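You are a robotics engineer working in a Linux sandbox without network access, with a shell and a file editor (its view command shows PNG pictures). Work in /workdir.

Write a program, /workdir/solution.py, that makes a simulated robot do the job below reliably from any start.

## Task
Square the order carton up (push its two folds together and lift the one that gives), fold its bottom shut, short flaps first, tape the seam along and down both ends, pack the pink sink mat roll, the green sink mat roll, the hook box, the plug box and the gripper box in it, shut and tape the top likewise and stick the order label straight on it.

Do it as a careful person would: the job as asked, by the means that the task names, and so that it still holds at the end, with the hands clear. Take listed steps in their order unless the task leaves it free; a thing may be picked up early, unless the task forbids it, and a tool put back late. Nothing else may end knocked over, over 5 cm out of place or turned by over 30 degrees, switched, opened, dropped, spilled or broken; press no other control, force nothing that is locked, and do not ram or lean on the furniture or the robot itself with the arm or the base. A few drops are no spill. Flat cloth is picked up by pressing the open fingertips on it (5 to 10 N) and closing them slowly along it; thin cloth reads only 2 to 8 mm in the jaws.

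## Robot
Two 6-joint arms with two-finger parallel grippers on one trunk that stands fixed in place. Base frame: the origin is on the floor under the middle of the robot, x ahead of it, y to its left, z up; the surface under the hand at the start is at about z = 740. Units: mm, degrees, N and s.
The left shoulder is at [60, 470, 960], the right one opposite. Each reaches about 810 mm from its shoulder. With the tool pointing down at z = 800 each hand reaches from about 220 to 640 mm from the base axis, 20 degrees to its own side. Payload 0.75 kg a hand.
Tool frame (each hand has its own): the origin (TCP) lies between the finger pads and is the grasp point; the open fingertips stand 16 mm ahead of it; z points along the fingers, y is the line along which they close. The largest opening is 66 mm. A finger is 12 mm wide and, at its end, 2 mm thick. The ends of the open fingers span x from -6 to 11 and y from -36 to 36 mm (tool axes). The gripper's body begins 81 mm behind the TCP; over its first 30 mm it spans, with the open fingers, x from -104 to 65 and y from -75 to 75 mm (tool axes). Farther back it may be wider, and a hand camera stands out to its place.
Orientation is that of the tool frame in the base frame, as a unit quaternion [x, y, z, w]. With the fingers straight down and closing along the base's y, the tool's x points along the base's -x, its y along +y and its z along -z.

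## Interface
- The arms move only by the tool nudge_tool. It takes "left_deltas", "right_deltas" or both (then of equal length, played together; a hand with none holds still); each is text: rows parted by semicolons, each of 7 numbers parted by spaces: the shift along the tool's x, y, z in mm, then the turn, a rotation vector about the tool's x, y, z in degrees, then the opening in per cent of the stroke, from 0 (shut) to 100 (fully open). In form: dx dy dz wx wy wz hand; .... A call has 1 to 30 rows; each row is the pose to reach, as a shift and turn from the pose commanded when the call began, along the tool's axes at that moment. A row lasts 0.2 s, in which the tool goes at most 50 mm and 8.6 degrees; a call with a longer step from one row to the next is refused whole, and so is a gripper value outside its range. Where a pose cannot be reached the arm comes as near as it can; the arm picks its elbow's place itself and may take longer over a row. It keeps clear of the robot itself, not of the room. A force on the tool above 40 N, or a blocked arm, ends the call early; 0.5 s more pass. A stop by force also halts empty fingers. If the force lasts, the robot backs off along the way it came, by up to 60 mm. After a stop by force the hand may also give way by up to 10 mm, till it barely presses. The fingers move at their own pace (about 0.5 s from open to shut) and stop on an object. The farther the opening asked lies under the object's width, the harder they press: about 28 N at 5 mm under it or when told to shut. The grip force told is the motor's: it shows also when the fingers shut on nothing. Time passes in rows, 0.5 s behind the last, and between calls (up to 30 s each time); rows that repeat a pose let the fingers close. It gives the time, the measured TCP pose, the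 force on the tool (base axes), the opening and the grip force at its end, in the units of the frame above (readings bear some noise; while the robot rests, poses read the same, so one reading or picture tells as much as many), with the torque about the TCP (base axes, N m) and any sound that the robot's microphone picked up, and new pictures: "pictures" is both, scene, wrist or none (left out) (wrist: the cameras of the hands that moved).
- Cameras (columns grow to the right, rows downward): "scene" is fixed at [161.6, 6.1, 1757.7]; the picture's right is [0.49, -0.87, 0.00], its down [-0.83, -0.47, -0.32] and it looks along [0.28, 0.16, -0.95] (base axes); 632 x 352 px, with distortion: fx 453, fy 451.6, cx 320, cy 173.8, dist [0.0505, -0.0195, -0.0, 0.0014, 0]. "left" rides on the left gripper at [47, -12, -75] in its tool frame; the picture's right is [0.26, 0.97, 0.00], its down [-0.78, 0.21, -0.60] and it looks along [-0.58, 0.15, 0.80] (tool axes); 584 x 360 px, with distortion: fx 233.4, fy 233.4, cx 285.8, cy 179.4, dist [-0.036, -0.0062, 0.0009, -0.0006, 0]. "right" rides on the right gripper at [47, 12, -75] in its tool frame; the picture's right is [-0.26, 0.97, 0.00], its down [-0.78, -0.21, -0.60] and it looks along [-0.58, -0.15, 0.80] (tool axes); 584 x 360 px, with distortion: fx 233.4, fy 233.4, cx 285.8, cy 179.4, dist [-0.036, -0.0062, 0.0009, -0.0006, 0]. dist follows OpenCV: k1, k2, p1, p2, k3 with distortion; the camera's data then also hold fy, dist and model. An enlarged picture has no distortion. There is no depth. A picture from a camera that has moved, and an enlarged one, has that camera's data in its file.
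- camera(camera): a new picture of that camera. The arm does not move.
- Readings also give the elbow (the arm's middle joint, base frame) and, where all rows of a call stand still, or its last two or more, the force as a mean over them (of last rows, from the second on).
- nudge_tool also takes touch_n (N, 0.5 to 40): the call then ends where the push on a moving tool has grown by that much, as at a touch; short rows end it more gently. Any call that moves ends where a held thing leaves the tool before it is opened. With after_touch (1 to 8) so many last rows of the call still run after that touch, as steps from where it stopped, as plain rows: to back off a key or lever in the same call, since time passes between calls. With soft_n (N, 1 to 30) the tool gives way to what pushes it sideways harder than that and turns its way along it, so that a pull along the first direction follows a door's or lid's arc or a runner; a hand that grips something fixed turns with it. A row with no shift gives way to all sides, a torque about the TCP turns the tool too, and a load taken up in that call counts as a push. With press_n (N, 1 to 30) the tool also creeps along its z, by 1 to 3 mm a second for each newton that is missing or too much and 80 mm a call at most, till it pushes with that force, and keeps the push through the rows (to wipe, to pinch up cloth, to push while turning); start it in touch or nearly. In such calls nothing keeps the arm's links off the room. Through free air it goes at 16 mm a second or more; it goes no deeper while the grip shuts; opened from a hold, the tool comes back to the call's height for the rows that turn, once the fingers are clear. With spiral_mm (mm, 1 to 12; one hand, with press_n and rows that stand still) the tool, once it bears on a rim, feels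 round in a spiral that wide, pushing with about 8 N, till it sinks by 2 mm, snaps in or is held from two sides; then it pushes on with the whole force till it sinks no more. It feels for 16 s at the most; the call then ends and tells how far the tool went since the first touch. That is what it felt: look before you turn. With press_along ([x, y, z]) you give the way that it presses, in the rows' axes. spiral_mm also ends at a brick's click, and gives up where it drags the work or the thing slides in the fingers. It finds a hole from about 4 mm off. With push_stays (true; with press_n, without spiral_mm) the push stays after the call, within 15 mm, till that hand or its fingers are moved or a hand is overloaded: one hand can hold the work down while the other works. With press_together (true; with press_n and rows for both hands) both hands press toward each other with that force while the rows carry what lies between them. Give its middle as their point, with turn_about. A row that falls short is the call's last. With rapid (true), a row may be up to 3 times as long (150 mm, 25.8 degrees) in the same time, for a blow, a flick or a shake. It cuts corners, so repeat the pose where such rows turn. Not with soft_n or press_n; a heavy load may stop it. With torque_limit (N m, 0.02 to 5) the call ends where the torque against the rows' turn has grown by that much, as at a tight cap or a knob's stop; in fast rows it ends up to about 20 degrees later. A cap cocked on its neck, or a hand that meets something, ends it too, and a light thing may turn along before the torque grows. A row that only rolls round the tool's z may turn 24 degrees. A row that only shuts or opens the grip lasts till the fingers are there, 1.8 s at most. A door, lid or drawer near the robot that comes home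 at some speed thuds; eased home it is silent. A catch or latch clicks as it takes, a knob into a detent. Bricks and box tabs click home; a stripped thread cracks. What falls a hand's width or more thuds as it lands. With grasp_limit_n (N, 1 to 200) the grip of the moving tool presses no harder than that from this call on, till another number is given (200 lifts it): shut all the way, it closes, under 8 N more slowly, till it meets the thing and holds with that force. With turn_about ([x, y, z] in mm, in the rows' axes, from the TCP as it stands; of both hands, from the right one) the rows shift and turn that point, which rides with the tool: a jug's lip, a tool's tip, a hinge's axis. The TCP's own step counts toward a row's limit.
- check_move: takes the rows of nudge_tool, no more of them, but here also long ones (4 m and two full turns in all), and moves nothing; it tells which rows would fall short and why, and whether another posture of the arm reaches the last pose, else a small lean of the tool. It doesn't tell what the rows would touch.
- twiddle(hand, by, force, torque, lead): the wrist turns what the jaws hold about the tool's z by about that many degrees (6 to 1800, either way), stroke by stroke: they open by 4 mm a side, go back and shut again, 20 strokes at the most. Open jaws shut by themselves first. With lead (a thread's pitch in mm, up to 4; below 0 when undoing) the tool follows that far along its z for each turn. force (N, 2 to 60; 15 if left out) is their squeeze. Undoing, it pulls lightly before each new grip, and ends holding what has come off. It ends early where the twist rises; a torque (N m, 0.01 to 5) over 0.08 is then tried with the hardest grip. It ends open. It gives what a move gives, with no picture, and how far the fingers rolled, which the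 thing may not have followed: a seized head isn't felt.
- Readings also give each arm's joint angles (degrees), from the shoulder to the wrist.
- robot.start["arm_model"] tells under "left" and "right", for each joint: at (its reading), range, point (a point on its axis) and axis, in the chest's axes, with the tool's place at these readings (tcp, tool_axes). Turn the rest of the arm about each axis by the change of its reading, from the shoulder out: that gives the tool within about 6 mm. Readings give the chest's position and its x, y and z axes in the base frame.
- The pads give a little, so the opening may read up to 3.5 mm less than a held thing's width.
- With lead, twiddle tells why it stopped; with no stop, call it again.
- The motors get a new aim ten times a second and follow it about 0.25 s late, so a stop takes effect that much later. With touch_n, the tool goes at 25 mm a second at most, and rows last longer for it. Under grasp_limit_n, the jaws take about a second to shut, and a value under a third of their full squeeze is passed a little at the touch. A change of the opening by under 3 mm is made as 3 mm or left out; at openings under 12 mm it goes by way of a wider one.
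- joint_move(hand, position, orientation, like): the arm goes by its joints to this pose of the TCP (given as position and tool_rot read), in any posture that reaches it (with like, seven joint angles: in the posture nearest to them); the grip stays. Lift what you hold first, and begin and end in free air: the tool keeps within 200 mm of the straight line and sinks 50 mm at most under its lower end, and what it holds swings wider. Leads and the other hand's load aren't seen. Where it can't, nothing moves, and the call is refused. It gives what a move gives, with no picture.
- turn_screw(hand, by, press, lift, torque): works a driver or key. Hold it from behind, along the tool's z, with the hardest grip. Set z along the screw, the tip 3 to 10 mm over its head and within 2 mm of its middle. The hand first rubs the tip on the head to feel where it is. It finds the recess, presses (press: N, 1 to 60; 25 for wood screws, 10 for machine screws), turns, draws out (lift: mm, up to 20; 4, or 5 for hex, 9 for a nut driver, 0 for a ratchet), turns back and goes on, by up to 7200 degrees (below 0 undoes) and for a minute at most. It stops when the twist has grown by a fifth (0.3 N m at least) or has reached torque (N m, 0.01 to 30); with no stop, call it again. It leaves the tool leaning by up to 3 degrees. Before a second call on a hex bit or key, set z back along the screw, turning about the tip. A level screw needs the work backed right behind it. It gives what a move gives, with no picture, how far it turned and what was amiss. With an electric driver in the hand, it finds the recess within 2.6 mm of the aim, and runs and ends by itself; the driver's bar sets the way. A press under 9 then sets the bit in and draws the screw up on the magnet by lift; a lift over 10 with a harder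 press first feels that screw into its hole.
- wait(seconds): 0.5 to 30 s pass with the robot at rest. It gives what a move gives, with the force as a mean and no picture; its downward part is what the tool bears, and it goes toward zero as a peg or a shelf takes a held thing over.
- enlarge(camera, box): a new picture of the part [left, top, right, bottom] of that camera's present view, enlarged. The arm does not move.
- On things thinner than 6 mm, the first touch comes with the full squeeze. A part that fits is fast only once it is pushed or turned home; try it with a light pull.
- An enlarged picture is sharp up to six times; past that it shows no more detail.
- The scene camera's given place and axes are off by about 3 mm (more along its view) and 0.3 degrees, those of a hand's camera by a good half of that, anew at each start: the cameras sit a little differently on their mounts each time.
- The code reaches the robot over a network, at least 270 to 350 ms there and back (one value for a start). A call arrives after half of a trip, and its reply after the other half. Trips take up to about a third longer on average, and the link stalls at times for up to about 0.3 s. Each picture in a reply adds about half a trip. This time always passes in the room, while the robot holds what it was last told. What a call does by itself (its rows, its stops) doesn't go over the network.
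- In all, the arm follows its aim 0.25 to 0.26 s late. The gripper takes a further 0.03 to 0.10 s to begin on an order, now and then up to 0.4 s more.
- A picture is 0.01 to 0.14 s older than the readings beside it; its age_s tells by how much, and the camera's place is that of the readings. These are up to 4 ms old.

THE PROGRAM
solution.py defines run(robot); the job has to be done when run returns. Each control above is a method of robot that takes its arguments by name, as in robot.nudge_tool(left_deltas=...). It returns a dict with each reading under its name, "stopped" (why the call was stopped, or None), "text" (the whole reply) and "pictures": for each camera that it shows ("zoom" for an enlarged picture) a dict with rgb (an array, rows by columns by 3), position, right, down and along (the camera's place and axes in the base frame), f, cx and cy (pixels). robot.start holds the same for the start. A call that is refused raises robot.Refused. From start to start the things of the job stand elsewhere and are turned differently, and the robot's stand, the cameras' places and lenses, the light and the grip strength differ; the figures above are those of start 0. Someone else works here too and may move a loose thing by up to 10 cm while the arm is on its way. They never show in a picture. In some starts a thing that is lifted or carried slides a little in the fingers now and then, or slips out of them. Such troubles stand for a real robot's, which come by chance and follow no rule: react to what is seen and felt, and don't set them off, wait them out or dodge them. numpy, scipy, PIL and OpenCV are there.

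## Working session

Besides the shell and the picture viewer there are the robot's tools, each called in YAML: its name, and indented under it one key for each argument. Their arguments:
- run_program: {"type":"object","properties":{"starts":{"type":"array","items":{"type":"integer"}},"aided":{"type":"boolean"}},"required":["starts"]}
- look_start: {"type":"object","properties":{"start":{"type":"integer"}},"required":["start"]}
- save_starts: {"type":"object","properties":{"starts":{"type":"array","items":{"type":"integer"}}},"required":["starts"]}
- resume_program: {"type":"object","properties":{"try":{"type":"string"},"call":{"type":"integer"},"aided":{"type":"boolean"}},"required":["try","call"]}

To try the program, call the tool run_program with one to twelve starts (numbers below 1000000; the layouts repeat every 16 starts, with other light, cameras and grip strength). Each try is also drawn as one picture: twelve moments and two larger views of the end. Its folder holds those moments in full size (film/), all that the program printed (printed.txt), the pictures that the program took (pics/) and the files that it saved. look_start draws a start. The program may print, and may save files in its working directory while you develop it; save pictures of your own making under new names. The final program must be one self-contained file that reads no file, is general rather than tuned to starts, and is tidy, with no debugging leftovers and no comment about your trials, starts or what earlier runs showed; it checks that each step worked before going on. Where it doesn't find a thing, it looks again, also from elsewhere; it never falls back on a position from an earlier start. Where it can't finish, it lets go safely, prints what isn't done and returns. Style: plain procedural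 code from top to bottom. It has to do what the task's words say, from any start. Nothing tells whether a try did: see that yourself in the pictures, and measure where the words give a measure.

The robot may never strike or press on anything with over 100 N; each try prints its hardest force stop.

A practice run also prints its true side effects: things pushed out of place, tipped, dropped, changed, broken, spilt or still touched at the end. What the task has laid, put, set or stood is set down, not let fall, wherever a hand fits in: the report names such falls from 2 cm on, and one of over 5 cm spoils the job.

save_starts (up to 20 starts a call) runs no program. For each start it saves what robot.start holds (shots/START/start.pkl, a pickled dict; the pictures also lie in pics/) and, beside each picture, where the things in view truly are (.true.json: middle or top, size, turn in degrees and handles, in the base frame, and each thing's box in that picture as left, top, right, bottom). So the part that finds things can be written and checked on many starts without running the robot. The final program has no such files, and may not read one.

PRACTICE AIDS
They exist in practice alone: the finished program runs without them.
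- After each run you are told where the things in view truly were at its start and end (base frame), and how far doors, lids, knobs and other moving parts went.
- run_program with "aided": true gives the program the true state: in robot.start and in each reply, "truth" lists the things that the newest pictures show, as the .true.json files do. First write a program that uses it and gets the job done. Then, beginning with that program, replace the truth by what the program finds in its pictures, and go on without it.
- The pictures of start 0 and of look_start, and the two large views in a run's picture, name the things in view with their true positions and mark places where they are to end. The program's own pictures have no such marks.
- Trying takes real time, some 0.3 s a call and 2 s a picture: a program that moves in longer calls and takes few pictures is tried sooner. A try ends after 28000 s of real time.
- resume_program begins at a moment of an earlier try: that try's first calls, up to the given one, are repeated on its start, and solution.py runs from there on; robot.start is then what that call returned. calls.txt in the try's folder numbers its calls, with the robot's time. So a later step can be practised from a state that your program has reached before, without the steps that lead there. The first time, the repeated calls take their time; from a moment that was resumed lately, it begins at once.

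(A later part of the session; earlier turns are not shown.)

```bash
cd /workdir; cat dev/core.py; cat dev/tape.py
```

```text
import re

import cv2
import numpy as np
from scipy.spatial.transform import Rotation

X, Y, Z = np.eye(3)
HANDS = ('left', 'right')
SIDE = {'left': 1, 'right': -1}
S = {}  # the robot, its latest reply, what each hand was told and what is known of the carton


class Trouble(Exception):
    """A step did not work."""


def require(condition, trouble):
    if not condition:
        raise Trouble(trouble)


# ---------------------------------------------------------------- geometry

def A(*v):
    return np.array(v[0] if len(v) == 1 else v, float)


def norm(v):
    return float(np.linalg.norm(v))


def unit(v):
    return A(v) / norm(v)


def sin(deg):
    return np.sin(np.radians(deg))


def cos(deg):
    return np.cos(np.radians(deg))


def spin(vector):
    return Rotation.from_rotvec(np.radians(vector)).as_matrix()


def turn(axis, deg):
    return spin(unit(axis) * deg)


def rotvec(R):
    return np.degrees(Rotation.from_matrix(R).as_rotvec())


def frame(z, x):
    """Tool axes with the fingers along z and the camera side towards x."""
    z = unit(z)
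    x = unit(A(x) - (A(x) @ z) * z)
    return np.column_stack([x, np.cross(z, x), z])


def between(a, b, t):
    return a[0] + (b[0] - a[0]) * t, a[1] @ spin(rotvec(a[1].T @ b[1]) * t)


def apart(a, b):
    """Shift and turn from pose b to pose a, in base axes."""
    return np.r_[a[0] - b[0], rotvec(a[1] @ b[1].T)]


def shifted(p, d):
    return p[0] + d[:3], spin(d[3:]) @ p[1]


def wrap(deg, period=360):
    return (deg + period / 2) % period - period / 2


def limited(v, most):
    return v * min(1, most / max(norm(v), 1e-9))


# ---------------------------------------------------------------- the arms

# Degrees of sag per metre of lever (elbow, wrist, TCP) and of friction, for each joint.
SAG = A([[0, 0, 0], [3.0, -1.0, 1.0], [0, 3.7, 0.2], [0, 0, 1.5], [0, 0, 2.0], [0, 0, 0]])
SAG_AT_REST = A(0, -0.7, 0.6, 0, 0, 0)
FRICTION = A(0.27, 0.58, 0.52, 0.28, 0.19, 0.37)
YIELD = A(1.1, 0.24, 0.33, 0.75, 1.5, 5.0)  # degrees per N m
UPPER_ARM, FOREARM, WRIST = 305.9, 300.0, 199.7


def reach(hand, p, R):
    """How far the wrist stands from the shoulder."""
    return norm(p - WRIST * R[:, 2] - S['shoulder'][hand])


def arm(hand, p, R):
    """Joint angles, joint axes and points on these axes for a tool pose."""
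    shoulder, wrist = S['shoulder'][hand], p - WRIST * R[:, 2]
    v = wrist - shoulder
    d = min(norm(v), UPPER_ARM + FOREARM - 1)
    waist = np.arctan2(v[1], v[0])
    out, side = A(np.cos(waist), np.sin(waist), 0), A(-np.sin(waist), np.cos(waist), 0)
    upper = np.arctan2(v @ out, v[2]) - np.arccos((UPPER_ARM ** 2 + d * d - FOREARM ** 2) / (2 * UPPER_ARM * d))
    elbow = shoulder + UPPER_ARM * (np.sin(upper) * out + np.cos(upper) * Z)
    fore = unit(wrist - elbow)
    F = np.column_stack([np.cross(side, fore), side, fore])
    M = F.T @ R
    roll, pitch = np.arctan2(M[1, 2], M[0, 2]), np.arccos(np.clip(M[2, 2], -1, 1))
    q = np.degrees([waist, upper, np.arctan2(fore @ out, fore[2]) - upper, roll, pitch, np.arctan2(M[2, 1], -M[2, 0])])
    axes = A(Z, side, side, fore, F @ A(-np.sin(roll), np.cos(roll), 0), R[:, 2])
    return q, axes, A(shoulder, shoulder, elbow, wrist, wrist, wrist)


def tool_at(hand, q):
    upper = turn(Z, q[0]) @ turn(Y, q[1])
    fore = upper @ turn(Y, q[2])
    R = fore @ turn(Z, q[3]) @ turn(Y, q[4]) @ turn(Z, q[5])
    return S['shoulder'][hand] + UPPER_ARM * upper[:, 2] + FOREARM * fore[:, 2] + WRIST * R[:, 2], R


def sway(hand, p, R):
    """The tool's shift and turn for one degree of each joint."""
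    _, axes, points = arm(hand, p, R)
    return np.vstack([np.radians(np.cross(axes, p - points)).T, axes.T])


def lead(hand, p, R, heading):
    """How far the command has to lie off a pose to make up for sag, friction, joint errors and loads."""
    _, axes, points = arm(hand, p, R)
    levers = A([[np.cross(m - o, Z) @ a for m in (points[2], points[3], p)] for a, o in zip(axes, points)])
    dq = (SAG * levers).sum(1) / 1000 + SAG_AT_REST + FRICTION * heading - S['errors'][hand][:6]
    for push, point in S['loads'][hand].values():
        dq -= YIELD * (np.cross(p + R @ point - points, push) * axes).sum(1) / 1000
    return sway(hand, p, R) @ dq


def reading(hand):
    return A(S['reply'][hand + '_position']), Rotation.from_quat(S['reply'][hand + '_tool_rot']).as_matrix()


def pose(hand):
    """Where the tool truly is."""
    read = reading(hand)
    return shifted(read, sway(hand, *read) @ S['errors'][hand][:6])


def force(hand):
    return A(S['reply'][hand + '_force'])


def width(hand):
    return S['reply'][hand + '_gripper_width']


def at(hand, *opening):
    return (*S['aim'][hand], *opening)


def miss(hand):
    return pose(hand)[0] - S['aim'][hand][0]


def begin(robot):
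    S.update(robot=robot, reply=robot.start, heard=[])
    S['shoulder'] = {h: A(robot.start['chest position']) + A(robot.start['arm_model'][h]['point'][1]) for h in HANDS}
    S['errors'] = {'scene': np.zeros(6), 'left': np.zeros(12), 'right': np.zeros(12)}
    S['lens'] = robot.start['pictures']['scene']
    S['aim'] = {h: pose(h) for h in HANDS}
    S['told'] = {h: reading(h) for h in HANDS}
    S['opening'] = {h: 100 for h in HANDS}
    S['loads'] = {h: {} for h in HANDS}
    for key in ('heading', 'trim', 'push'):
        S[key] = {h: np.zeros(6) for h in HANDS}


def reachable(hand, p, R, near):
    """Joint angles for the pose, on from the ones given, that keep clear of the joints' stops."""
    q = near + wrap(arm(hand, p, R)[0] - near)
    return np.clip(q, (-170, -100, 12, -166, 0, -170), (170, 68.5, 174, 166, 123, 170))


def strain(hand, p, R):
    """A measure of how awkward a pose is for the arm."""
    q = arm(hand, p, R)[0]
    over = A(q[1] - 64, abs(q[3]) - 70, 25 - q[4], abs(q[5]) - 155, reach(hand, p, R) - 580)
    return np.maximum(over, 0).sum() + abs(q[5]) / 40


def curve(hand, a, b):
    """The way from pose a to pose b; the wrist rolls the long way round where its stop is in the way."""
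    rolls = np.unwrap([arm(hand, *between(a, b, t))[0][5] for t in np.linspace(0, 1, 9)], period=360)
    extra = wrap(rolls[-1]) - rolls[-1]
    return lambda t: (between(a, b, t)[0], between(a, b, t)[1] @ turn(Z, extra * t))


def path_rows(ways, step, deg):
    """Cut the hands' ways into rows; all hands pass their waypoints together."""
    rows = {h: [] for h in ways}
    last, opening = {h: S['aim'][h] for h in ways}, dict(S['opening'])
    for k in range(max(map(len, ways.values()))):
        goal = {h: way[min(k, len(way) - 1)] for h, way in ways.items()}
        curves = {h: curve(h, last[h], goal[h]) for h in ways}
        gaps = [10 * apart(c(0.1), c(0)) for c in curves.values()]
        count = int(max(1, *[np.ceil(max(norm(g[:3]) / step, norm(g[3:]) / deg) - 1e-6) for g in gaps]))
        for h in ways:
            opening[h] = goal[h][2] if len(goal[h]) > 2 else opening[h]
            rows[h] += [(*curves[h]((i + 1) / count), opening[h]) for i in range(count)]
        last = goal
    return rows


def send(rows, options):
    """Send commanded poses, 30 rows a call. Tells why the arms stopped, if they did."""
    fine = {h: [] for h in rows}
    last = {h: S['told'][h] for h in rows}
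    for k in range(len(next(iter(rows.values())))):
        gaps = [apart(rows[h][k], last[h]) for h in rows]
        count = int(max(1, *[np.ceil(max(norm(g[:3]) / 48, norm(g[3:]) / 8.4)) for g in gaps]))
        for h in rows:
            fine[h] += [(*between(last[h], rows[h][k], (i + 1) / count), rows[h][k][2]) for i in range(count)]
            last[h] = rows[h][k]
    for first in range(0, len(next(iter(fine.values()))), 30):
        call = dict(options)
        for h in rows:
            p0, R0 = S['told'][h]
            part = fine[h][first:first + 30]
            call[h + '_deltas'] = ';'.join(' '.join('%.3f' % v for v in (*(R0.T @ (p - p0)), *rotvec(R0.T @ R), g))
                                           for p, R, g in part)
            S['told'][h], S['opening'][h] = part[-1][:2], part[-1][2]
        S['reply'] = S['robot'].nudge_tool(**call)
        S['heard'] += re.findall(r'\b(rip|snap|thud)\b', S['reply']['text'])
        if S['reply']['stopped'] or 'out of reach' in S['reply']['text']:
            return S['reply']['stopped'] or 'out of reach'
    return None


def move(step=30, deg=7, hold=0, give=None, fix=0, free=None, options={}, **ways):
    """Take the hands through their waypoints (position, axes[, opening]).

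    In free air (give=None) the error left at the end trims the following commands, and is
    corrected up to `fix` times. In touch, at most `give` mm of it are added as a push.
    """
    rows, told = path_rows(ways, step, deg), {h: [] for h in ways}
    for h in ways:
        if give is None:
            S['push'][h] = np.zeros(6)
        before, joints = arm(h, *pose(h))[0], arm(h, *S['told'][h])[0]
        for p, R, g in rows[h]:
            if reach(h, p, R) > 594:
                print('REACH', h, round(reach(h, p, R)))
            q = arm(h, p, R)[0]
            S['heading'][h] = np.clip(S['heading'][h] + wrap(q - before) / 0.15, -1, 1)
            before = q
            command = shifted((p, R), lead(h, p, R, S['heading'][h]) + S['trim'][h] + S['push'][h])
            joints = reachable(h, *command, joints)
            told[h].append((*tool_at(h, joints), g))
        told[h] += told[h][-1:] * hold
        S['aim'][h] = rows[h][-1][:2]
    stopped = send(told, options)
    for h in ways:
        error = apart(S['aim'][h], pose(h))
        if stopped:
            print('STOP', stopped)
            S['aim'][h], S['told'][h] = pose(h), reading(h)
            if not S['reply']['stopped']:
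                S['told'][h] = shifted(pose(h), lead(h, *pose(h), S['heading'][h]))
            S['push'][h], S['trim'][h] = np.zeros(6), np.zeros(6)
        elif give is None:
            if norm(error[:3]) > 15:
                print('MISS', h, np.round(error), np.round(force(h)), S['reply']['text'][:200])
            S['trim'][h] = S['trim'][h] + np.r_[limited(error[:3], 8), limited(error[3:], 2)]
        else:
            if free is not None:
                error[:3] -= (error[:3] @ free) * free
            push = S['push'][h] + error
            S['push'][h] = np.r_[limited(push[:3], give), limited(push[3:], give / 8)]
    off = [h for h in ways if norm(miss(h)) > 2]
    if fix and off and not stopped:
        return move(give=give, fix=fix - 1, free=free, **{h: [at(h)] for h in off})
    return not stopped


def go(hand, *way, **how):
    return move(**{hand: way}, **how)


def swing(hand, goal):
    """Waypoints to a pose along which all joints turn evenly, but the tool does not dip."""
    a, b = arm(hand, *S['aim'][hand])[0], arm(hand, *goal[:2])[0]
    count = int(norm(b - a) // 7) + 2
    way = [(*tool_at(hand, q), *goal[2:]) for q in np.linspace(a, b, count)]
    return [up(w, max(0, z - w[0][2])) for w, z in zip(way, np.linspace(way[0][0][2], way[-1][0][2], count))][1:]


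def grip(hand, opening, **options):
    send({hand: [(*S['told'][hand], opening)] * 2}, options)


def bear(hand, push=(0, 0, 0), point=(0, 0, 0)):
    """Have the following moves stand up to this force on the tool."""
    S['loads'][hand]['touch'] = A(push), A(point)


def wait(seconds):
    S['reply'] = S['robot'].wait(seconds=seconds)


def up(w, dz):
    return (w[0] + dz * Z, *w[1:])


def back(w, d):
    return (w[0] - d * w[1][:, 2], *w[1:])


def tip(point, R, *opening):
    """The pose that has the middle between the fingertips at this point."""
    return (A(point) - 16 * R[:, 2], R, *opening)


# ---------------------------------------------------------------- taping

# The gun's axes: from the handle to the roller, from the roller to the blade, and up as it lies.
HELD = turn(Y, -10) @ np.diag([-1.0, 1, -1])
GUN_GRIP, GUN_MASS = A(-195, 33, -11), A(-120, 45, 0)
ROLLER = -HELD @ GUN_GRIP


def gun_in_hand(seat):
    """The gun's roller and axes in the tool frame, when it has slid, swivelled and pried the fingers apart by this much."""
    turned = turn(Z, seat[4]) @ turn(Y, seat[3])
    return seat[:3] + turned @ ROLLER, turned @ HELD


def gun_pose(roller, axes, *opening):
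    R = axes @ (turn(Y, S['seat'][3]) @ HELD).T
    return (A(roller) - R @ gun_in_hand(S['seat'])[0], R, *opening)


def roller():
    p, R = pose('right')
    return p + R @ gun_in_hand(S['seat'])[0]


def gun_solids(seat, p, R):
    """The handle, and the tape on its roll, on its way to the roller and on the roller."""
    offset, held = gun_in_hand(seat)
    centre, axes = p + R @ offset, R @ held
    return (drum(centre, axes, 25, 48) + drum(centre + axes @ (GUN_HUB * A(1, 1, 0)), axes, 108, 48)
            + [solid(centre + axes @ A(-34, 39, 0), axes @ turn(Z, -62), 100, 1, 48), solid(centre + axes @ GUN_HANDLE, axes, 126, 22, 38)])


def see_gun():
    """Measure how the gun sits in the fingers; it shifts there a little at every push."""
    def tint(rgb):
        return tinted(29, 11, 0.55)(rgb) | THINGS['tape gun'][0](rgb)

    def share(result):
        return result[1][:, 0].sum() / (result[1][:, 1].sum() + 40)

    def seated(swivel, pry):
        return fit(lambda x: (gun_solids(x, p, R), cams), S['seat'] + A(0, 0, 0, swivel, pry), (4, 2, 2, 5, 5), tint,
                   spans=(40, 25, 15, 8, 4), spacing=5)

    require(width('right') > 17, 'the tape gun slipped from the fingers')
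    p, R = pose('right')
    cams = [{**cam, 'hiding': cam['hiding'] + S['panels']} for cam in (view('scene', (roller() + p) / 2, 150), view('left'), view('right'))]
    best = seated(0, 0)
    if share(best) < 0.28:
        best = max([best] + [seated(swivel, pry) for swivel in range(-36, 37, 12) for pry in (0, 10)], key=share)
    T('note', 'seat', f1(best[0]), i0(best[1]), GUN(cams))
    if share(best) > 0.22:
        S['seat'] = best[0]


def gun_rolled(place, angle, *opening):
    """The gun rolled up from its place by this angle, with its nose on the table."""
    flat = turn(Z, place[2])
    roller = A(*place[:2], 0) - flat @ GUN_HUB - angle / 2 * X
    roller[2] = TABLE + 12 * sin(angle) + 29 * cos(angle)
    return gun_pose(roller, turn(turn(Z, place[2] + 25) @ X, angle) @ flat, *opening)


def gun_upright(lean, e=X):
    t = np.cross(Z, e)
    return turn(t, -lean) @ np.column_stack([-Z, e, -t])


GUN_AWAY = A(480, -260, 920), gun_upright(10)
GUN_ROLL = (8, 20, 35, 50, 66, 82)


def roll_gun(place, angles):
    for angle in angles:
        S['loads']['right']['gun'] = -4.5 * Z * min(1, 0.6 + angle / 150) * (angle > 0), HELD @ (GUN_MASS - GUN_GRIP) * min(1, angle / 62)
        go('right', gun_rolled(place, angle), step=10, deg=4, give=0)


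def take_gun():
    """Roll the gun up about its nose, since it would swivel in the fingers if lifted flat; tells whether it sits well."""
    S['seat'] = np.zeros(5)
    for _ in range(3):
        place = hover('tape gun', 'right', lambda place, rise: up(gun_rolled(place, 0, 90), rise + 10))
        S.setdefault('gun home', place)
        go('right', gun_rolled(place, 0), step=10, fix=1)
        grip('right', 0)
        T('gun')
        if 17 < width('right') < 28:
            break
        go('right', up(gun_rolled(place, 0, 90), 3), up(gun_rolled(place, 0), 110), step=15, hold=1, give=0)
        park('right')
    else:
        raise Trouble('the tape gun was missed')
    roll_gun(place, GUN_ROLL)
    go('right', up(gun_rolled(place, GUN_ROLL[-1]), 70), gun_pose(*GUN_AWAY), step=20, deg=5)
    T('gun up')
    see_gun()
    return abs(S['seat'][3] - 3) < 12


def put_gun_back():
    place = S['gun home']
    go('right', gun_pose(*GUN_AWAY), step=20, deg=5)
    see_gun()
    go('right', up(gun_rolled(place, GUN_ROLL[-1]), 70), step=20, deg=5)
    go('right', up(gun_rolled(place, GUN_ROLL[-1]), 20), step=20, deg=5, fix=1)
    roll_gun(place, (*GUN_ROLL[::-1], 0))
    T('gun down')
    grip('right', 90)
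    go('right', up(at('right'), 110), step=15, give=0)
    park('right')


def on_seam(x, y, z):
    """A point given from the middle of the shut carton's upper side."""
    C, e, t = place()
    return C + x * e + y * t + (z + 6) * Z


def gun_at(x, y, z, lean):
    """The pose with the roller at this point; the gun is turned aside as far as the arm needs it."""
    for skew in sorted(range(-20, 21), key=abs):
        p, R = gun_pose(on_seam(x, y, z), gun_upright(lean, turn(Z, skew) @ place()[1]))
        if arm('right', p, R)[0][1] < 62 and reach('right', p, R) < 560:
            break
    return p, R


def roll(x, y, z, lean, press=(0, 0, 0), step=6):
    """Take the roller to a point, pressing so that this force comes back; what it is off by shifts the next aim."""
    bear('right', press, ROLLER)
    p, R = gun_at(x, y, z, lean)
    go('right', (p + S['shift'], R), step=step, deg=4, give=0)
    error = on_seam(x, y, z) - roller()
    S['shift'] = limited(S['shift'] + error, 20)
    if norm(press):
        facing = unit(press)
        S['shift'] += (np.clip(-error[2], -8, 8) * facing[2] - S['shift'] @ facing) * facing
    T('roll', x, z, round(norm(press)), i0(-error @ turn(Z, S['carton'][2])), i0(S['shift']), TWIST(), *RL(), hands='right')
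    return norm(error)


def rips():
    """How often tape was heard to come off the roll since last asked."""
    count = S['heard'].count('rip')
    S['heard'].clear()
    return count


def tape_wall(z):
    """Push the roller against the far wall, deeper and deeper till tape is heard to come off."""
    for depth in (12, 19, 26, 26):
        roll(147, 0, z, 7, step=10)
        see_gun()
        for x in (145, 141):
            roll(x, 0, z, 7)
        roll(136 - depth, 0, z, 7, 3.5 * place()[1], step=30)
        if rips():
            return


def tape_seam(stops):
    """Roll along the seam from stop to stop; go over a stretch again where no tape came off."""
    for start, x in zip(stops, stops[1:]):
        for y in (0, 0, 7, -7):
            rips()
            if roll(x, y, 14, 2, press=6.5 * Z, step=8) < 22 and rips():
                break
            roll(x, y, 28, 2)
            roll(start, y, 26, 2)
            see_gun()
            roll(start, y, 22, 2)
            roll(start, y, 14, 2, press=6.5 * Z)
        else:
            raise Trouble('the tape does not take on the seam')


def press_down(flat, newtons):
    """Hold the carton down with the left hand's fingertips."""
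    go('left', up(flat, 30), step=15, fix=1)
    go('left', up(flat, 4), step=10, give=0)
    bear('left', newtons * Z, 16 * Z)
    go('left', flat, step=10, give=0)


def tape_half():
    """Roll the tape up the far wall and along the seam past its middle, and tear it off."""
    _, e, _ = place()
    S['shift'] = np.zeros(3)
    go('right', gun_at(152, -160, 30, 16), gun_at(152, 0, 30, 16), step=20, fix=1)
    see_gun()
    go('right', gun_at(154, 0, 0, 12), step=12)
    rips()
    tape_wall(-50)
    for z in (-30, -11):
        roll(124, 0, z, 7, press=3.5 * e)
        if not rips():
            tape_wall(z)
    for x, z in ((145, -11), (141, 10), (128, 23)):
        roll(x, 0, z, 5)
    see_gun()
    for x, z in ((114, 23), (105, 21)):
        roll(x, 0, z, 2)
    roll(104, 0, 14, 2, press=7 * Z)
    tape_seam((104, 72))
    bear('left')
    go('left', up(at('left'), 5), step=5, give=0)
    go('left', shifted(at('left'), A(-10, 10, 30, 0, 0, 0)), step=15)
    press_down(tip(on_seam(10, 64, 0), turn(e, -45) @ frame(-Z, -e), 0), 10)
    T('hold')
    tape_seam((72, 38, 5, -28))
    for x, y, z in ((-32, 0, 45), (-45, -15, 130)):
        roll(x, y, z, 8, step=10)
    bear('left')
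    go('left', up(at('left'), 60), step=15, give=0)
    park('left')


def tape_shows(cam, points):
    """Whether each row of points across the seam is redder in its middle than at its ends, or glares there."""
    colours = sample(cam['rgb'], project(cam, A(points)))
    board = np.median(np.hstack([colours[:, :5], colours[:, -5:]]), 1)
    more = (np.median(colours[:, 5:-5], 1) - board) / board[:, :1]
    print('  tape', i0(100 * (more[:, 0] - more[:, 1])), i0(100 * more.min(1)))
    return ((more[:, 0] - more[:, 1] > 0.04) | (more.min(1) > 0.08)).all()


def taped():
    """Whether tape shows on the seam's near half, and whether on its far half and well down the far wall."""
    across = np.r_[-44:-31:3, -15:16:3, 32:45:3]
    _, e, t = look([90] * 4)
    cam = view('scene', on_seam(0, 0, 0), 150)
    near, far = (tape_shows(cam, [[on_seam(end * x, y, 0) for y in across] for x in range(10, 111, 20)]) for end in (-1, 1))
    stand = on_seam(207, 76, 33), turn(Z, S['carton'][2]) @ frame(A(0.54, -0.56, -0.63), A(0.84, 0.4, 0.37)), 100
    go('left', *swing('left', up(stand, 70)), stand, step=40, hold=1)
    cam = view('left')
    go('left', up(stand, 70))
    error, _ = fit(lambda x: (S['panels'], [moved(cam, x, cam['position'])]), np.zeros(6), (3, 3, 3, 1, 1, 1), CARDBOARD,
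                   spans=(20, 10, 5, 3), spacing=6)
    cam = moved(cam, error, cam['position'])
    WALL(cam, on_seam(LENGTH / 2 + BOARD, 0, 0), t)
    park('left')
    return near, tape_shows(cam, [[on_seam(LENGTH / 2 + BOARD, y, -z) for y in across] for z in (12, 30, 50)]) and far


def turn_round():
    """Take two opposite corners of the shut carton between the open fingers and turn it end for end, in two strokes."""
    def cage(corner, angle, off=0, high=0):
        M = turn(Z, angle + yaw * max(0, 1 - angle / 90))
        centre = start + (A(*spot()[:2], start[2]) - start) * min(1, angle / 90) + 28 * sin(angle) * X
        out = {}
        for h, side in SIDE.items():
            outward, way = side * M @ unit(A(1, corner, 0)), unit(A(0.25, -0.35 * side, -0.9))
            point = centre + side * M @ A(LENGTH / 2 + BOARD, corner * (WIDTH / 2 + BOARD), 0) + (off - 9) * outward
            out[h] = tip(point + 33 * way + high * Z, frame(way, -outward), 100)
        return out

    def carry(*cages, **how):
        move(**{h: [c[h] for c in cages] for h in HANDS}, **how)

    start, yaw = on_seam(0, 0, 0), S['carton'][2]
    for corner, first in ((1, 0), (-1, 90)):
        move(step=45, **{h: swing(h, w) for h, w in cage(corner, first, 35, 85).items()})
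        carry(cage(corner, first, 35), step=20, fix=1)
        carry(cage(corner, first), step=8, give=0)
        T('caged', pic=True)
        carry(*[cage(corner, first + more) for more in range(8, 97, 8)], cage(corner, first + 92), step=10, deg=4, give=0)
        T('spun', pic=True)
        carry(cage(corner, first + 92, 35), cage(corner, first + 92, 35, 85), step=15, give=0)
    park(*HANDS)
    S['carton'][:3] = spot()


def tape():
    """Tape the seam and both ends in two overlapping strips; the left hand is holding the flaps down."""
    for _ in range(5):
        for _ in range(2):
            if take_gun():
                break
            put_gun_back()
        else:
            take_gun()
        tape_half()
        put_gun_back()
        near, far = taped()
        if near and far:
            return
        if far:
            turn_round()
        _, e, _ = look([90] * 4)
        flat = tip(on_seam(15, 0, 0), frame(sin(30) * e - cos(30) * Z, -e), 100)
        go('left', *swing('left', up(flat, 80)), step=45)
        press_down(flat, 15)
    raise Trouble('the tape does not cover the seam and both ends')
```

```bash
cd /workdir; cat dev/see.py dev/carton.py dev/calib.py dev/things.py
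```

```text
# ---------------------------------------------------------------- seeing

def project(cam, points):
    d = A(points) - cam['position']
    depth = np.maximum(d @ cam['along'], 1)
    x, y = d @ cam['right'] / depth, d @ cam['down'] / depth
    k1, k2, p1, p2, k3 = cam.get('dist', [0] * 5)
    r2 = np.minimum(x * x + y * y, 4)
    s = 1 + r2 * (k1 + r2 * (k2 + r2 * k3))
    x, y = x * s + 2 * p1 * x * y + p2 * (r2 + 2 * x * x), y * s + p1 * (r2 + 2 * y * y) + 2 * p2 * x * y
    return np.stack([cam['cx'] + cam['f'] * x, cam['cy'] + cam.get('fy', cam['f']) * y], -1)


def rays(cam, pixels):
    K = A([[cam['f'], 0, cam['cx']], [0, cam.get('fy', cam['f']), cam['cy']], [0, 0, 1]])
    xy = cv2.undistortPoints(A(pixels).reshape(-1, 1, 2), K, A(cam.get('dist', [0] * 5))).reshape(-1, 2)
    return xy[:, :1] * cam['right'] + xy[:, 1:] * cam['down'] + cam['along']


def at_height(cam, pixels, z):
    d = rays(cam, pixels)
    return cam['position'] + d * ((z - cam['position'][2]) / d[:, 2])[:, None]


def moved(cam, d, about):
    R = spin(d[3:])
    return {**cam, 'position': about + d[:3] + R @ (cam['position'] - about),
            **{k: R @ cam[k] for k in ('right', 'down', 'along')}}


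def righted(cam, errors):
    """A picture with its camera's true place, given the errors of its mount and of its arm's joints."""
    if cam['name'] == 'scene':
        return moved(cam, errors['scene'], cam['position'])
    (p, R), e = cam['tool'], errors[cam['name']]
    return moved(moved(cam, np.r_[R @ e[6:9], R @ e[9:]], cam['position']), cam['sway'] @ e[:6], p)


def solid(centre, axes, *size):
    return A(centre), axes, A(size) / 2


def robot_solids():
    """The arms as blocks, a little too large: they hide what lies behind them."""
    out = []
    for h in HANDS:
        p, R = pose(h)
        _, _, joints = arm(h, p, R)
        for z, length, wide, thick in ((7, 22, 34, 14), (-15, 22, 48, 25), (-50, 48, 64, 36)):
            out += [solid(p + R @ A(1, s * (width(h) + thick - 4) / 2, z), R, wide, thick, length) for s in (-1, 1)]
        out += [solid(p + R @ A(0, 0, -90), R, 64, 168, 40), solid(p + R @ A(-20, 0, -112), R, 190, 64, 72),
                solid(p + R @ A(0, 0, -170), R, 96, 96, 140)]
        out += [solid((a + b) / 2, frame(b - a, np.cross(b - a, Z)), 100, 90, norm(b - a) + 70)
                for a, b in (joints[1:3], joints[2:4])]
    return out


def picture(name, point=None, radius=None):
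    """A picture from a camera; the scene camera's may be enlarged to show that far round a point."""
    if point is None:
        cam = S['robot'].camera(camera=name)['pictures'][name]
    else:
        lens = S['lens']
        rows, columns = lens['rgb'].shape[:2]
        half = np.minimum(lens['f'] * radius / norm(point - lens['position']), rows / 2) * A(columns / rows, 1)
        middle = np.clip(project(lens, point), half, A(columns, rows) - half)
        box = np.r_[middle - half, middle + half].round().astype(int).tolist()
        cam = S['robot'].enlarge(camera=name, box=box)['pictures']['zoom']
    cam = {**cam, 'name': name, 'hiding': robot_solids(), **{k: A(cam[k]) for k in ('position', 'right', 'down', 'along')}}
    if name in HANDS:
        cam.update(tool=reading(name), sway=sway(name, *reading(name)))
    return cam


def view(name, *where):
    """A picture with its camera's true place, in even colours."""
    cam = righted(picture(name, *where), S['errors'])
    return {**cam, 'rgb': (cam['rgb'] * S['gains'][name]).astype(np.float32)}


def first_hit(cam, pixels, solids):
    """For each pixel, the number of the solid that shows there, or -1."""
    d = rays(cam, pixels)
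    nearest, which = np.full(len(d), np.inf), np.full(len(d), -1)
    for k, (centre, axes, half) in enumerate(solids):
        origin, way = (cam['position'] - centre) @ axes, d @ axes + 1e-12
        a, b = (-half - origin) / way, (half - origin) / way
        enters = np.minimum(a, b).max(1)
        hit = (enters < np.maximum(a, b).min(1)) & (enters > 0) & (enters < nearest)
        nearest[hit], which[hit] = enters[hit], k
    return which


def edge_points(solids, spacing):
    """Points along the edges: their solid's number, place and direction in its axes."""
    out = []
    for k, (_, _, half) in enumerate(solids):
        for i in np.flatnonzero(half > 3):
            count = int(max(2, 2 * half[i] // spacing))
            out += [(k, *(half * np.roll([(2 * t + 1) / count - 1, a, b], i)), *np.eye(3)[i])
                    for t in range(count) for a in (-1, 1) for b in (-1, 1)]
    out = A(out)
    return out[:, 0].astype(int), out[:, 1:4], out[:, 4:]


def placed(solids, which, local):
    centres, axes = A([s[0] for s in solids]), A([s[1] for s in solids])
    return centres[which] + np.einsum('nij,nj->ni', axes[which], local)


def outline(cam, solids, points):
    """The edge points that lie on the outline in this picture, with their pixels and outward normals."""
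    which, local, along = points
    pixels = project(cam, placed(solids, which, local))
    tangent = project(cam, placed(solids, which, local + along)) - pixels
    normal = tangent[:, ::-1] * A(1, -1) / (np.linalg.norm(tangent, axis=1, keepdims=True) + 1e-9)
    a, b = (first_hit(cam, pixels + s * normal, solids + cam['hiding']) for s in (-0.3, 0.3))
    normal[a < 0] *= -1
    good = ((a < 0) != (b < 0)) & (np.maximum(a, b) < len(solids))
    good &= ((pixels > 4) & (pixels < A(cam['rgb'].shape[1::-1]) - 5)).all(1)
    return np.flatnonzero(good), pixels[good], normal[good]


def sample(image, pixels):
    pixels = pixels.astype(np.float32)
    return cv2.remap(image, pixels[..., 0], pixels[..., 1], cv2.INTER_LINEAR, borderMode=cv2.BORDER_REPLICATE)


def find_edges(rgb, tinted, pixels, normal, span):
    """How far along each normal the thing's colour ends, and whether it clearly does."""
    steps = np.arange(-span - 4, span + 5)
    line = pixels[:, None] + steps[:, None] * normal[:, None]
    mask, colours = sample(tinted, line), sample(rgb, line)
    drop = (mask[:, :-6] + mask[:, 1:-5] - mask[:, 5:-1] - mask[:, 6:]) / 2
    change = np.linalg.norm(colours[:, 2:] - colours[:, :-2], axis=2)
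    score = np.where(drop > 0.45, change[:, 2:-2], 0) * np.exp(-(steps[3:-3] / span) ** 2)
    best, rows = score[:, 1:-1].argmax(1) + 3, np.arange(len(pixels))
    before, peak, after = (change[rows, best + k] for k in (-1, 0, 1))
    shift = np.clip(0.5 * (after - before) / np.maximum(2 * peak - before - after, 1e-6), -1, 1)
    return steps[best + 1] + shift, score[rows, best - 2] > 0


def fit(model, guess, spread, tint, spans=(30, 20, 10, 5, 3), spacing=12):
    """Fit model(x) = (solids, pictures) to the outlines in the pictures.

    Gives x and, for each picture, how many outline points were found in place and how many should show.
    """
    x, spread = A(guess), A(spread)
    solids, cams = model(x)
    points = edge_points(solids, spacing)
    images = [(cam['rgb'].astype(np.float32), tint(cam['rgb']).astype(np.float32)) for cam in cams]
    for span in spans:
        solids, cams = model(x)
        marks = []
        for cam, image in zip(cams, images):
            chosen, pixels, normal = outline(cam, solids, points)
            offset, clear = find_edges(*image, pixels, normal, span) if len(chosen) else (np.zeros(0), np.zeros(0, bool))
            marks.append((chosen[clear], (pixels + offset[:, None] * normal)[clear], normal[clear], len(chosen)))

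        def gaps(x):
            solids, cams = model(x)
            P = placed(solids, *points[:2])
            return [((project(cam, P[k]) - edge) * normal).sum(1) for cam, (k, edge, normal, _) in zip(cams, marks)]

        r = np.concatenate(gaps(x))
        J = np.column_stack([(np.concatenate(gaps(x + 0.01 * d)) - r) / 0.01 for d in np.diag(spread)])
        step = np.zeros(len(x))
        for scale in np.geomspace(span, span / 5, 8):
            weight = 1 / (1 + ((r + J @ step) / scale) ** 2) ** 2 / (span / 2) ** 2
            step = -np.linalg.solve(J.T * weight @ J + np.eye(len(x)), J.T * weight @ r + (x - guess) / spread)
        x = x + step * spread
    return x, A([((abs(g) < 2).sum(), m[3]) for g, m in zip(gaps(x), marks)])


def tinted(hue, within, least, most=1.01, bright=0.1):
    """A test for pixels of about this hue whose saturation lies between two bounds."""
    def test(rgb):
        smooth = cv2.GaussianBlur(rgb.astype(np.float32) / 255, (0, 0), 0.6)
        h, s, v = cv2.split(cv2.cvtColor(smooth, cv2.COLOR_RGB2HSV))
        return (abs(wrap(h - hue)) <= within) & (s >= least) & (s < most) & (v > bright)
    return test


CARDBOARD = tinted(30, 13, 0.27, 0.75)


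def blobs(cam, tint, z):
    """Patches of a colour as rectangles at height z: (centre, long side, short side, yaw), largest first."""
    mask = cv2.morphologyEx(tint(cam['rgb']).astype(np.uint8), cv2.MORPH_OPEN, np.ones((3, 3)))
    out = []
    for rim in cv2.findContours(mask, cv2.RETR_EXTERNAL, cv2.CHAIN_APPROX_SIMPLE)[0]:
        centre, (a, b), yaw = cv2.minAreaRect(at_height(cam, rim, z)[:, :2].astype(np.float32))
        out.append((A(*centre, z), max(a, b), min(a, b), wrap(yaw + 90 * (a < b), 180)))
    return sorted(out, key=lambda blob: -blob[1] * blob[2])


# ---------------------------------------------------------------- the carton

TABLE = 740
LENGTH, WIDTH, FLAP, BOARD = 240, 170, 86, 3.6
LONG_HINGE, SHORT_HINGE = 50.5, 46.5  # from the middle of the walls
FLAT = 2  # the angle between the walls of the flat carton


def carton_solids(centre, axes, shear, ahead, behind):
    """The carton's panels. The axes run along the long walls, across them and through the tube.

    ahead and behind give the flaps' angles at the tube's two ends (0: in line with the wall,
    90: shut), in the order: short walls at -e and +e, long walls at +t and -t.
    """
    e, t, a = axes.T
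    s = cos(shear) * e + sin(shear) * t
    out = []
    for k, (middle, along, length, hinge) in enumerate((
            (-LENGTH / 2 * e, -s, WIDTH, SHORT_HINGE), (LENGTH / 2 * e, s, WIDTH, SHORT_HINGE),
            (WIDTH / 2 * s, -e, LENGTH, LONG_HINGE), (-WIDTH / 2 * s, e, LENGTH, LONG_HINGE))):
        outward = np.cross(along, a)
        middle = centre + middle + BOARD / 2 * outward
        out.append(solid(middle, frame(a, along), length + 1, BOARD, 2 * hinge))
        for end, angle in ((a, ahead[k]), (-a, behind[k])):
            d = cos(angle) * end - sin(angle) * outward
            out.append(solid(middle + hinge * end + FLAP / 2 * d, frame(d, along), length - 6, BOARD, FLAP))
    return out


def lying(x, y, yaw, shear):
    """The carton on a long wall, its bottom flaps towards the robot."""
    centre = A(x, y, TABLE + BOARD + WIDTH / 2 * sin(shear))
    return carton_solids(centre, turn(Z, yaw) @ frame(-X, -Y), shear, [0] * 4, [0] * 4)


def standing(x, y, yaw, shear, *flaps):
    """The carton with an open end up: on its other end's flaps or, once that is shut, on that."""
    lower = 90 if S['upright'] else 0
    return carton_solids(A(x, y, hinge_height() - SHORT_HINGE), turn(Z, yaw), shear, flaps, [lower] * 4)


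def hinge_height():
    return TABLE + (BOARD / 2 if S['upright'] else FLAP) + LONG_HINGE + SHORT_HINGE


def measure(model, guess, spread, hands=()):
    """Fit a model of the carton to new pictures; the hands' cameras help where the scene camera is not enough."""
    cams = [view('scene', A(*guess[:2], 830), 250)] + [view(h) for h in hands]
    for least in (0.5, 0.35):
        x, found = fit(lambda x: (model(*x), cams), guess, spread, CARDBOARD, spans=(40, 30, 20, 10, 5, 3))
        LOOK(model, guess, spread, cams, x, found)
        if found[:, 0].sum() > max(25, least * found[:, 1].sum()):
            S['carton'], S['panels'] = x, model(*x)
            return x
        cams = [view('scene', A(*x[:2], 830), 300)] + [view(h) for h in HANDS]
    raise Trouble('the carton is not as expected')


def place():
    """The middle between the standing carton's short hinges, and the directions of its long and short walls."""
    x, y, yaw, shear = S['carton'][:4]
    return A(x, y, hinge_height()), turn(Z, yaw) @ X, turn(Z, yaw + shear) @ X


def look(flaps, hands=()):
    measure(standing, np.r_[S['carton'][:4], flaps], (15, 15, 5, 0.3 if S['upright'] else 6) + (10,) * 4, hands)
    return place()


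def spot():
    """Where the carton stands to be shut: x, y and yaw."""
    return A(410, -10, -2) if S['upright'] else A(398, -10, 0)


# ---------------------------------------------------------------- calibration

DOWN = frame(-Z, -X)
PARK = {'left': (A(250, 450, 1120), DOWN, 100), 'right': (A(250, -500, 1120), DOWN, 100)}
WORK = A(430, 20, 780)

# Postures of the left arm from which its camera sees the flat carton; the right arm mirrors them.
VIEWS = A([[10, 22, 112, -100, 58, -103], [-35, 47, 53, -38, 60, -100], [-78, 36, 66, 30, 68, -57],
           [-42, 19, 96, 0, 65, 8], [-65, 3, 122, 70, 44, 74], [-9, 48, 50, -23, 101, 121]])


def park(*hands):
    move(step=45, deg=8, **{h: [up(at(h), max(0, 1000 - at(h)[0][2]))] for h in hands})
    move(step=45, deg=8, **{h: swing(h, PARK[h]) for h in hands})


def survey():
    shots = [picture('scene', WORK, 230)]
    for h in HANDS:
        for q in VIEWS * A(SIDE[h], 1, 1, SIDE[h], 1, SIDE[h]):
            go(h, *swing(h, tool_at(h, q)), step=45, deg=8, hold=2)
            shots.append(picture(h))
        park(h)
    return shots + [picture('scene', WORK, 230)]


def calibrate():
    """Find the errors of the joints' readings and of the cameras' mounts from views of the flat carton."""
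    def errors(x):
        return {'scene': x[3:9], 'left': x[9:21], 'right': x[21:]}

    def model(x):
        return lying(*x[:3], FLAT), [righted(cam, errors(x)) for cam in shots]

    spread = np.r_[15, 15, 4, 4, 4, 6, [0.3] * 3, 2 * ([1] * 3 + [2.5] * 3 + [2] * 3 + [0.17] * 3)]
    park(*HANDS)
    for _ in range(3):
        shots = survey()
        for centre, _, _, yaw in blobs(shots[0], CARDBOARD, TABLE + 10)[:1]:
            guess = np.r_[centre[:2], wrap(yaw + 90, 180), np.zeros(30)]
            x, found = fit(model, guess, spread, CARDBOARD, spans=(45, 35, 25, 15, 8, 4, 3, 3))
            T('calib', f1(x), i0(100 * found[:, 0] / (found[:, 1] + 1e-9)))
            if (found[:, 0] >= 0.5 * found[:, 1]).all():
                S['errors'], S['carton'], S['gains'] = errors(x), np.r_[x[:3], FLAT], {}
                S['aim'], S['trim'] = {h: pose(h) for h in HANDS}, {h: np.zeros(6) for h in HANDS}
                for name in S['errors']:
                    board = np.vstack([cam['rgb'][CARDBOARD(cam['rgb'])] for cam in shots if cam['name'] == name])
                    S['gains'][name] = A(157, 120, 80) / np.median(board, 0)
                return
    raise Trouble('the flat carton was not found')


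# ---------------------------------------------------------------- the goods, the tape gun and the label

WHITE = tinted(0, 180, 0, 0.3, bright=0.7)
GUN_HUB, GUN_HANDLE = A(-105.5, 60, 27), A(-233, 33, 0)  # from the roller, as the gun lies

# For each thing: a colour, and the size and middle height of what shows in it (of the gun, its hub).
THINGS = {
    'pink sink mat roll': (tinted(-7, 19, 0.18, 0.62), A(200, 37.5, 37.5), 20),
    'green sink mat roll': (tinted(122, 25, 0.18), A(200, 37.5, 37.5), 20),
    'hook box': (tinted(172, 20, 0.1), A(80, 45, 35), 17.5),
    'plug box': (tinted(47, 10, 0.3), A(50, 50, 35), 17.5),
    'gripper box': (tinted(30, 80, 0, 0.3, bright=0.36), A(70, 40, 30), 15),
    'tape gun': (tinted(3, 11, 0.4), A(71, 71, 1), 56),
    'label': (WHITE, A(114, 76, 1), 74.5),
}


def drum(centre, axes, diameter, length):
    """A cylinder along the third axis, as a prism of six blocks."""
    return [solid(centre, axes @ turn(Z, a), diameter * 0.99, diameter * 0.265, length) for a in range(0, 180, 30)]


def shape(name, x, y, yaw):
    _, size, height = THINGS[name]
    centre, axes = A(x, y, TABLE + height), turn(Z, yaw)
    if name == 'tape gun':
        return drum(centre, axes, *size[1:]) + [solid(centre + axes @ (GUN_HANDLE - GUN_HUB), axes, 128, 22, 28)]
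    if 'roll' in name:
        return drum(centre, axes @ frame(X, Z), size[1], size[0])
    return [solid(centre, axes, *size)]


def candidates(name, cam):
    """Where this picture has patches of the thing's colour and about its size, the likeliest first."""
    tint, size, height = THINGS[name]
    out = []
    for centre, long, short, yaw in blobs(cam, tint, TABLE + height):
        extra = A(long, short) - size[:2]
        if (extra > -0.6 * size[:2]).all() and (extra < 12 + 1.2 * size[2]).all() and 220 < centre[0] < 800 and abs(centre[1]) < 560:
            out.append((norm(extra - 0.25 * size[2]), A(*centre[:2], yaw)))
    return [place for _, place in sorted(out, key=lambda c: c[0])[:3]]


def recognise(name, cam, guess, turns=(0,)):
    """The thing's place (x, y, yaw), if its outline fits the picture near the guess."""
    cam = {**cam, 'hiding': cam['hiding'] + S['panels']}
    fits = [fit(lambda x: (shape(name, *x), [cam]), guess + A(0, 0, more), (15, 15, 15), THINGS[name][0],
                spans=(25, 15, 8, 4, 3), spacing=6) for more in turns]
    place, ((found, shown),) = max(fits, key=lambda f: f[1][0, 0])
    T('recognise', name, cam['name'], f1(place), found, shown, SEEN(name, cam, guess, turns))
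    return place if found > max(15, 0.65 * shown) else None


def search(name, cam):
    turns = range(0, 360, 20) if name == 'tape gun' else range(0, 180, 30) if 'box' in name else (0,)
    for guess in candidates(name, cam):
        close = view('scene', A(*guess[:2], TABLE + 30), 200 if name == 'tape gun' else 120) if cam['name'] == 'scene' else cam
        place = recognise(name, close, guess, turns)
        if place is not None:
            return place
    return None


def find(name, hand):
    """Look for a thing with the scene camera and, failing that, with a hand's camera from several places."""
    place, side = search(name, view('scene')), SIDE[hand]
    for x, y, heading in ((420, 300, -80), (290, 300, 0), (440, 200, 60), (500, 330, 0), (350, 330, -110)):
        if place is None:
            go(hand, up(at(hand), max(0, 990 - at(hand)[0][2])))
            go(hand, *swing(hand, (A(x, side * y, 990), turn(Z, side * heading) @ DOWN)), hold=2)
            place = search(name, view(hand))
    require(place is not None, f'the {name} was not found')
    return place


def hover(name, hand, over, camera=None):
    """Bring the hand down to over(place, rise), looking at the thing on the way; begin anew if it has moved."""
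    place = find(name, hand)
    for _ in range(5):
        for rise in (120, 45):
            go(hand, *swing(hand, over(place, rise)), step=40, fix=1)
            seen = recognise(name, view(camera, A(*place[:2], TABLE + 50), 120) if camera else view(hand), place)
            T('note', 'hover', rise, WHERE(name))
            if seen is None or norm(seen - place) > 12:
                break
            place = seen
        else:
            return place
        go(hand, over(place, 120))
        place = search(name, view(camera or hand))
        if place is None:
            park(hand)
            place = find(name, hand)
    raise Trouble(f'the {name} could not be made out from close by')
```

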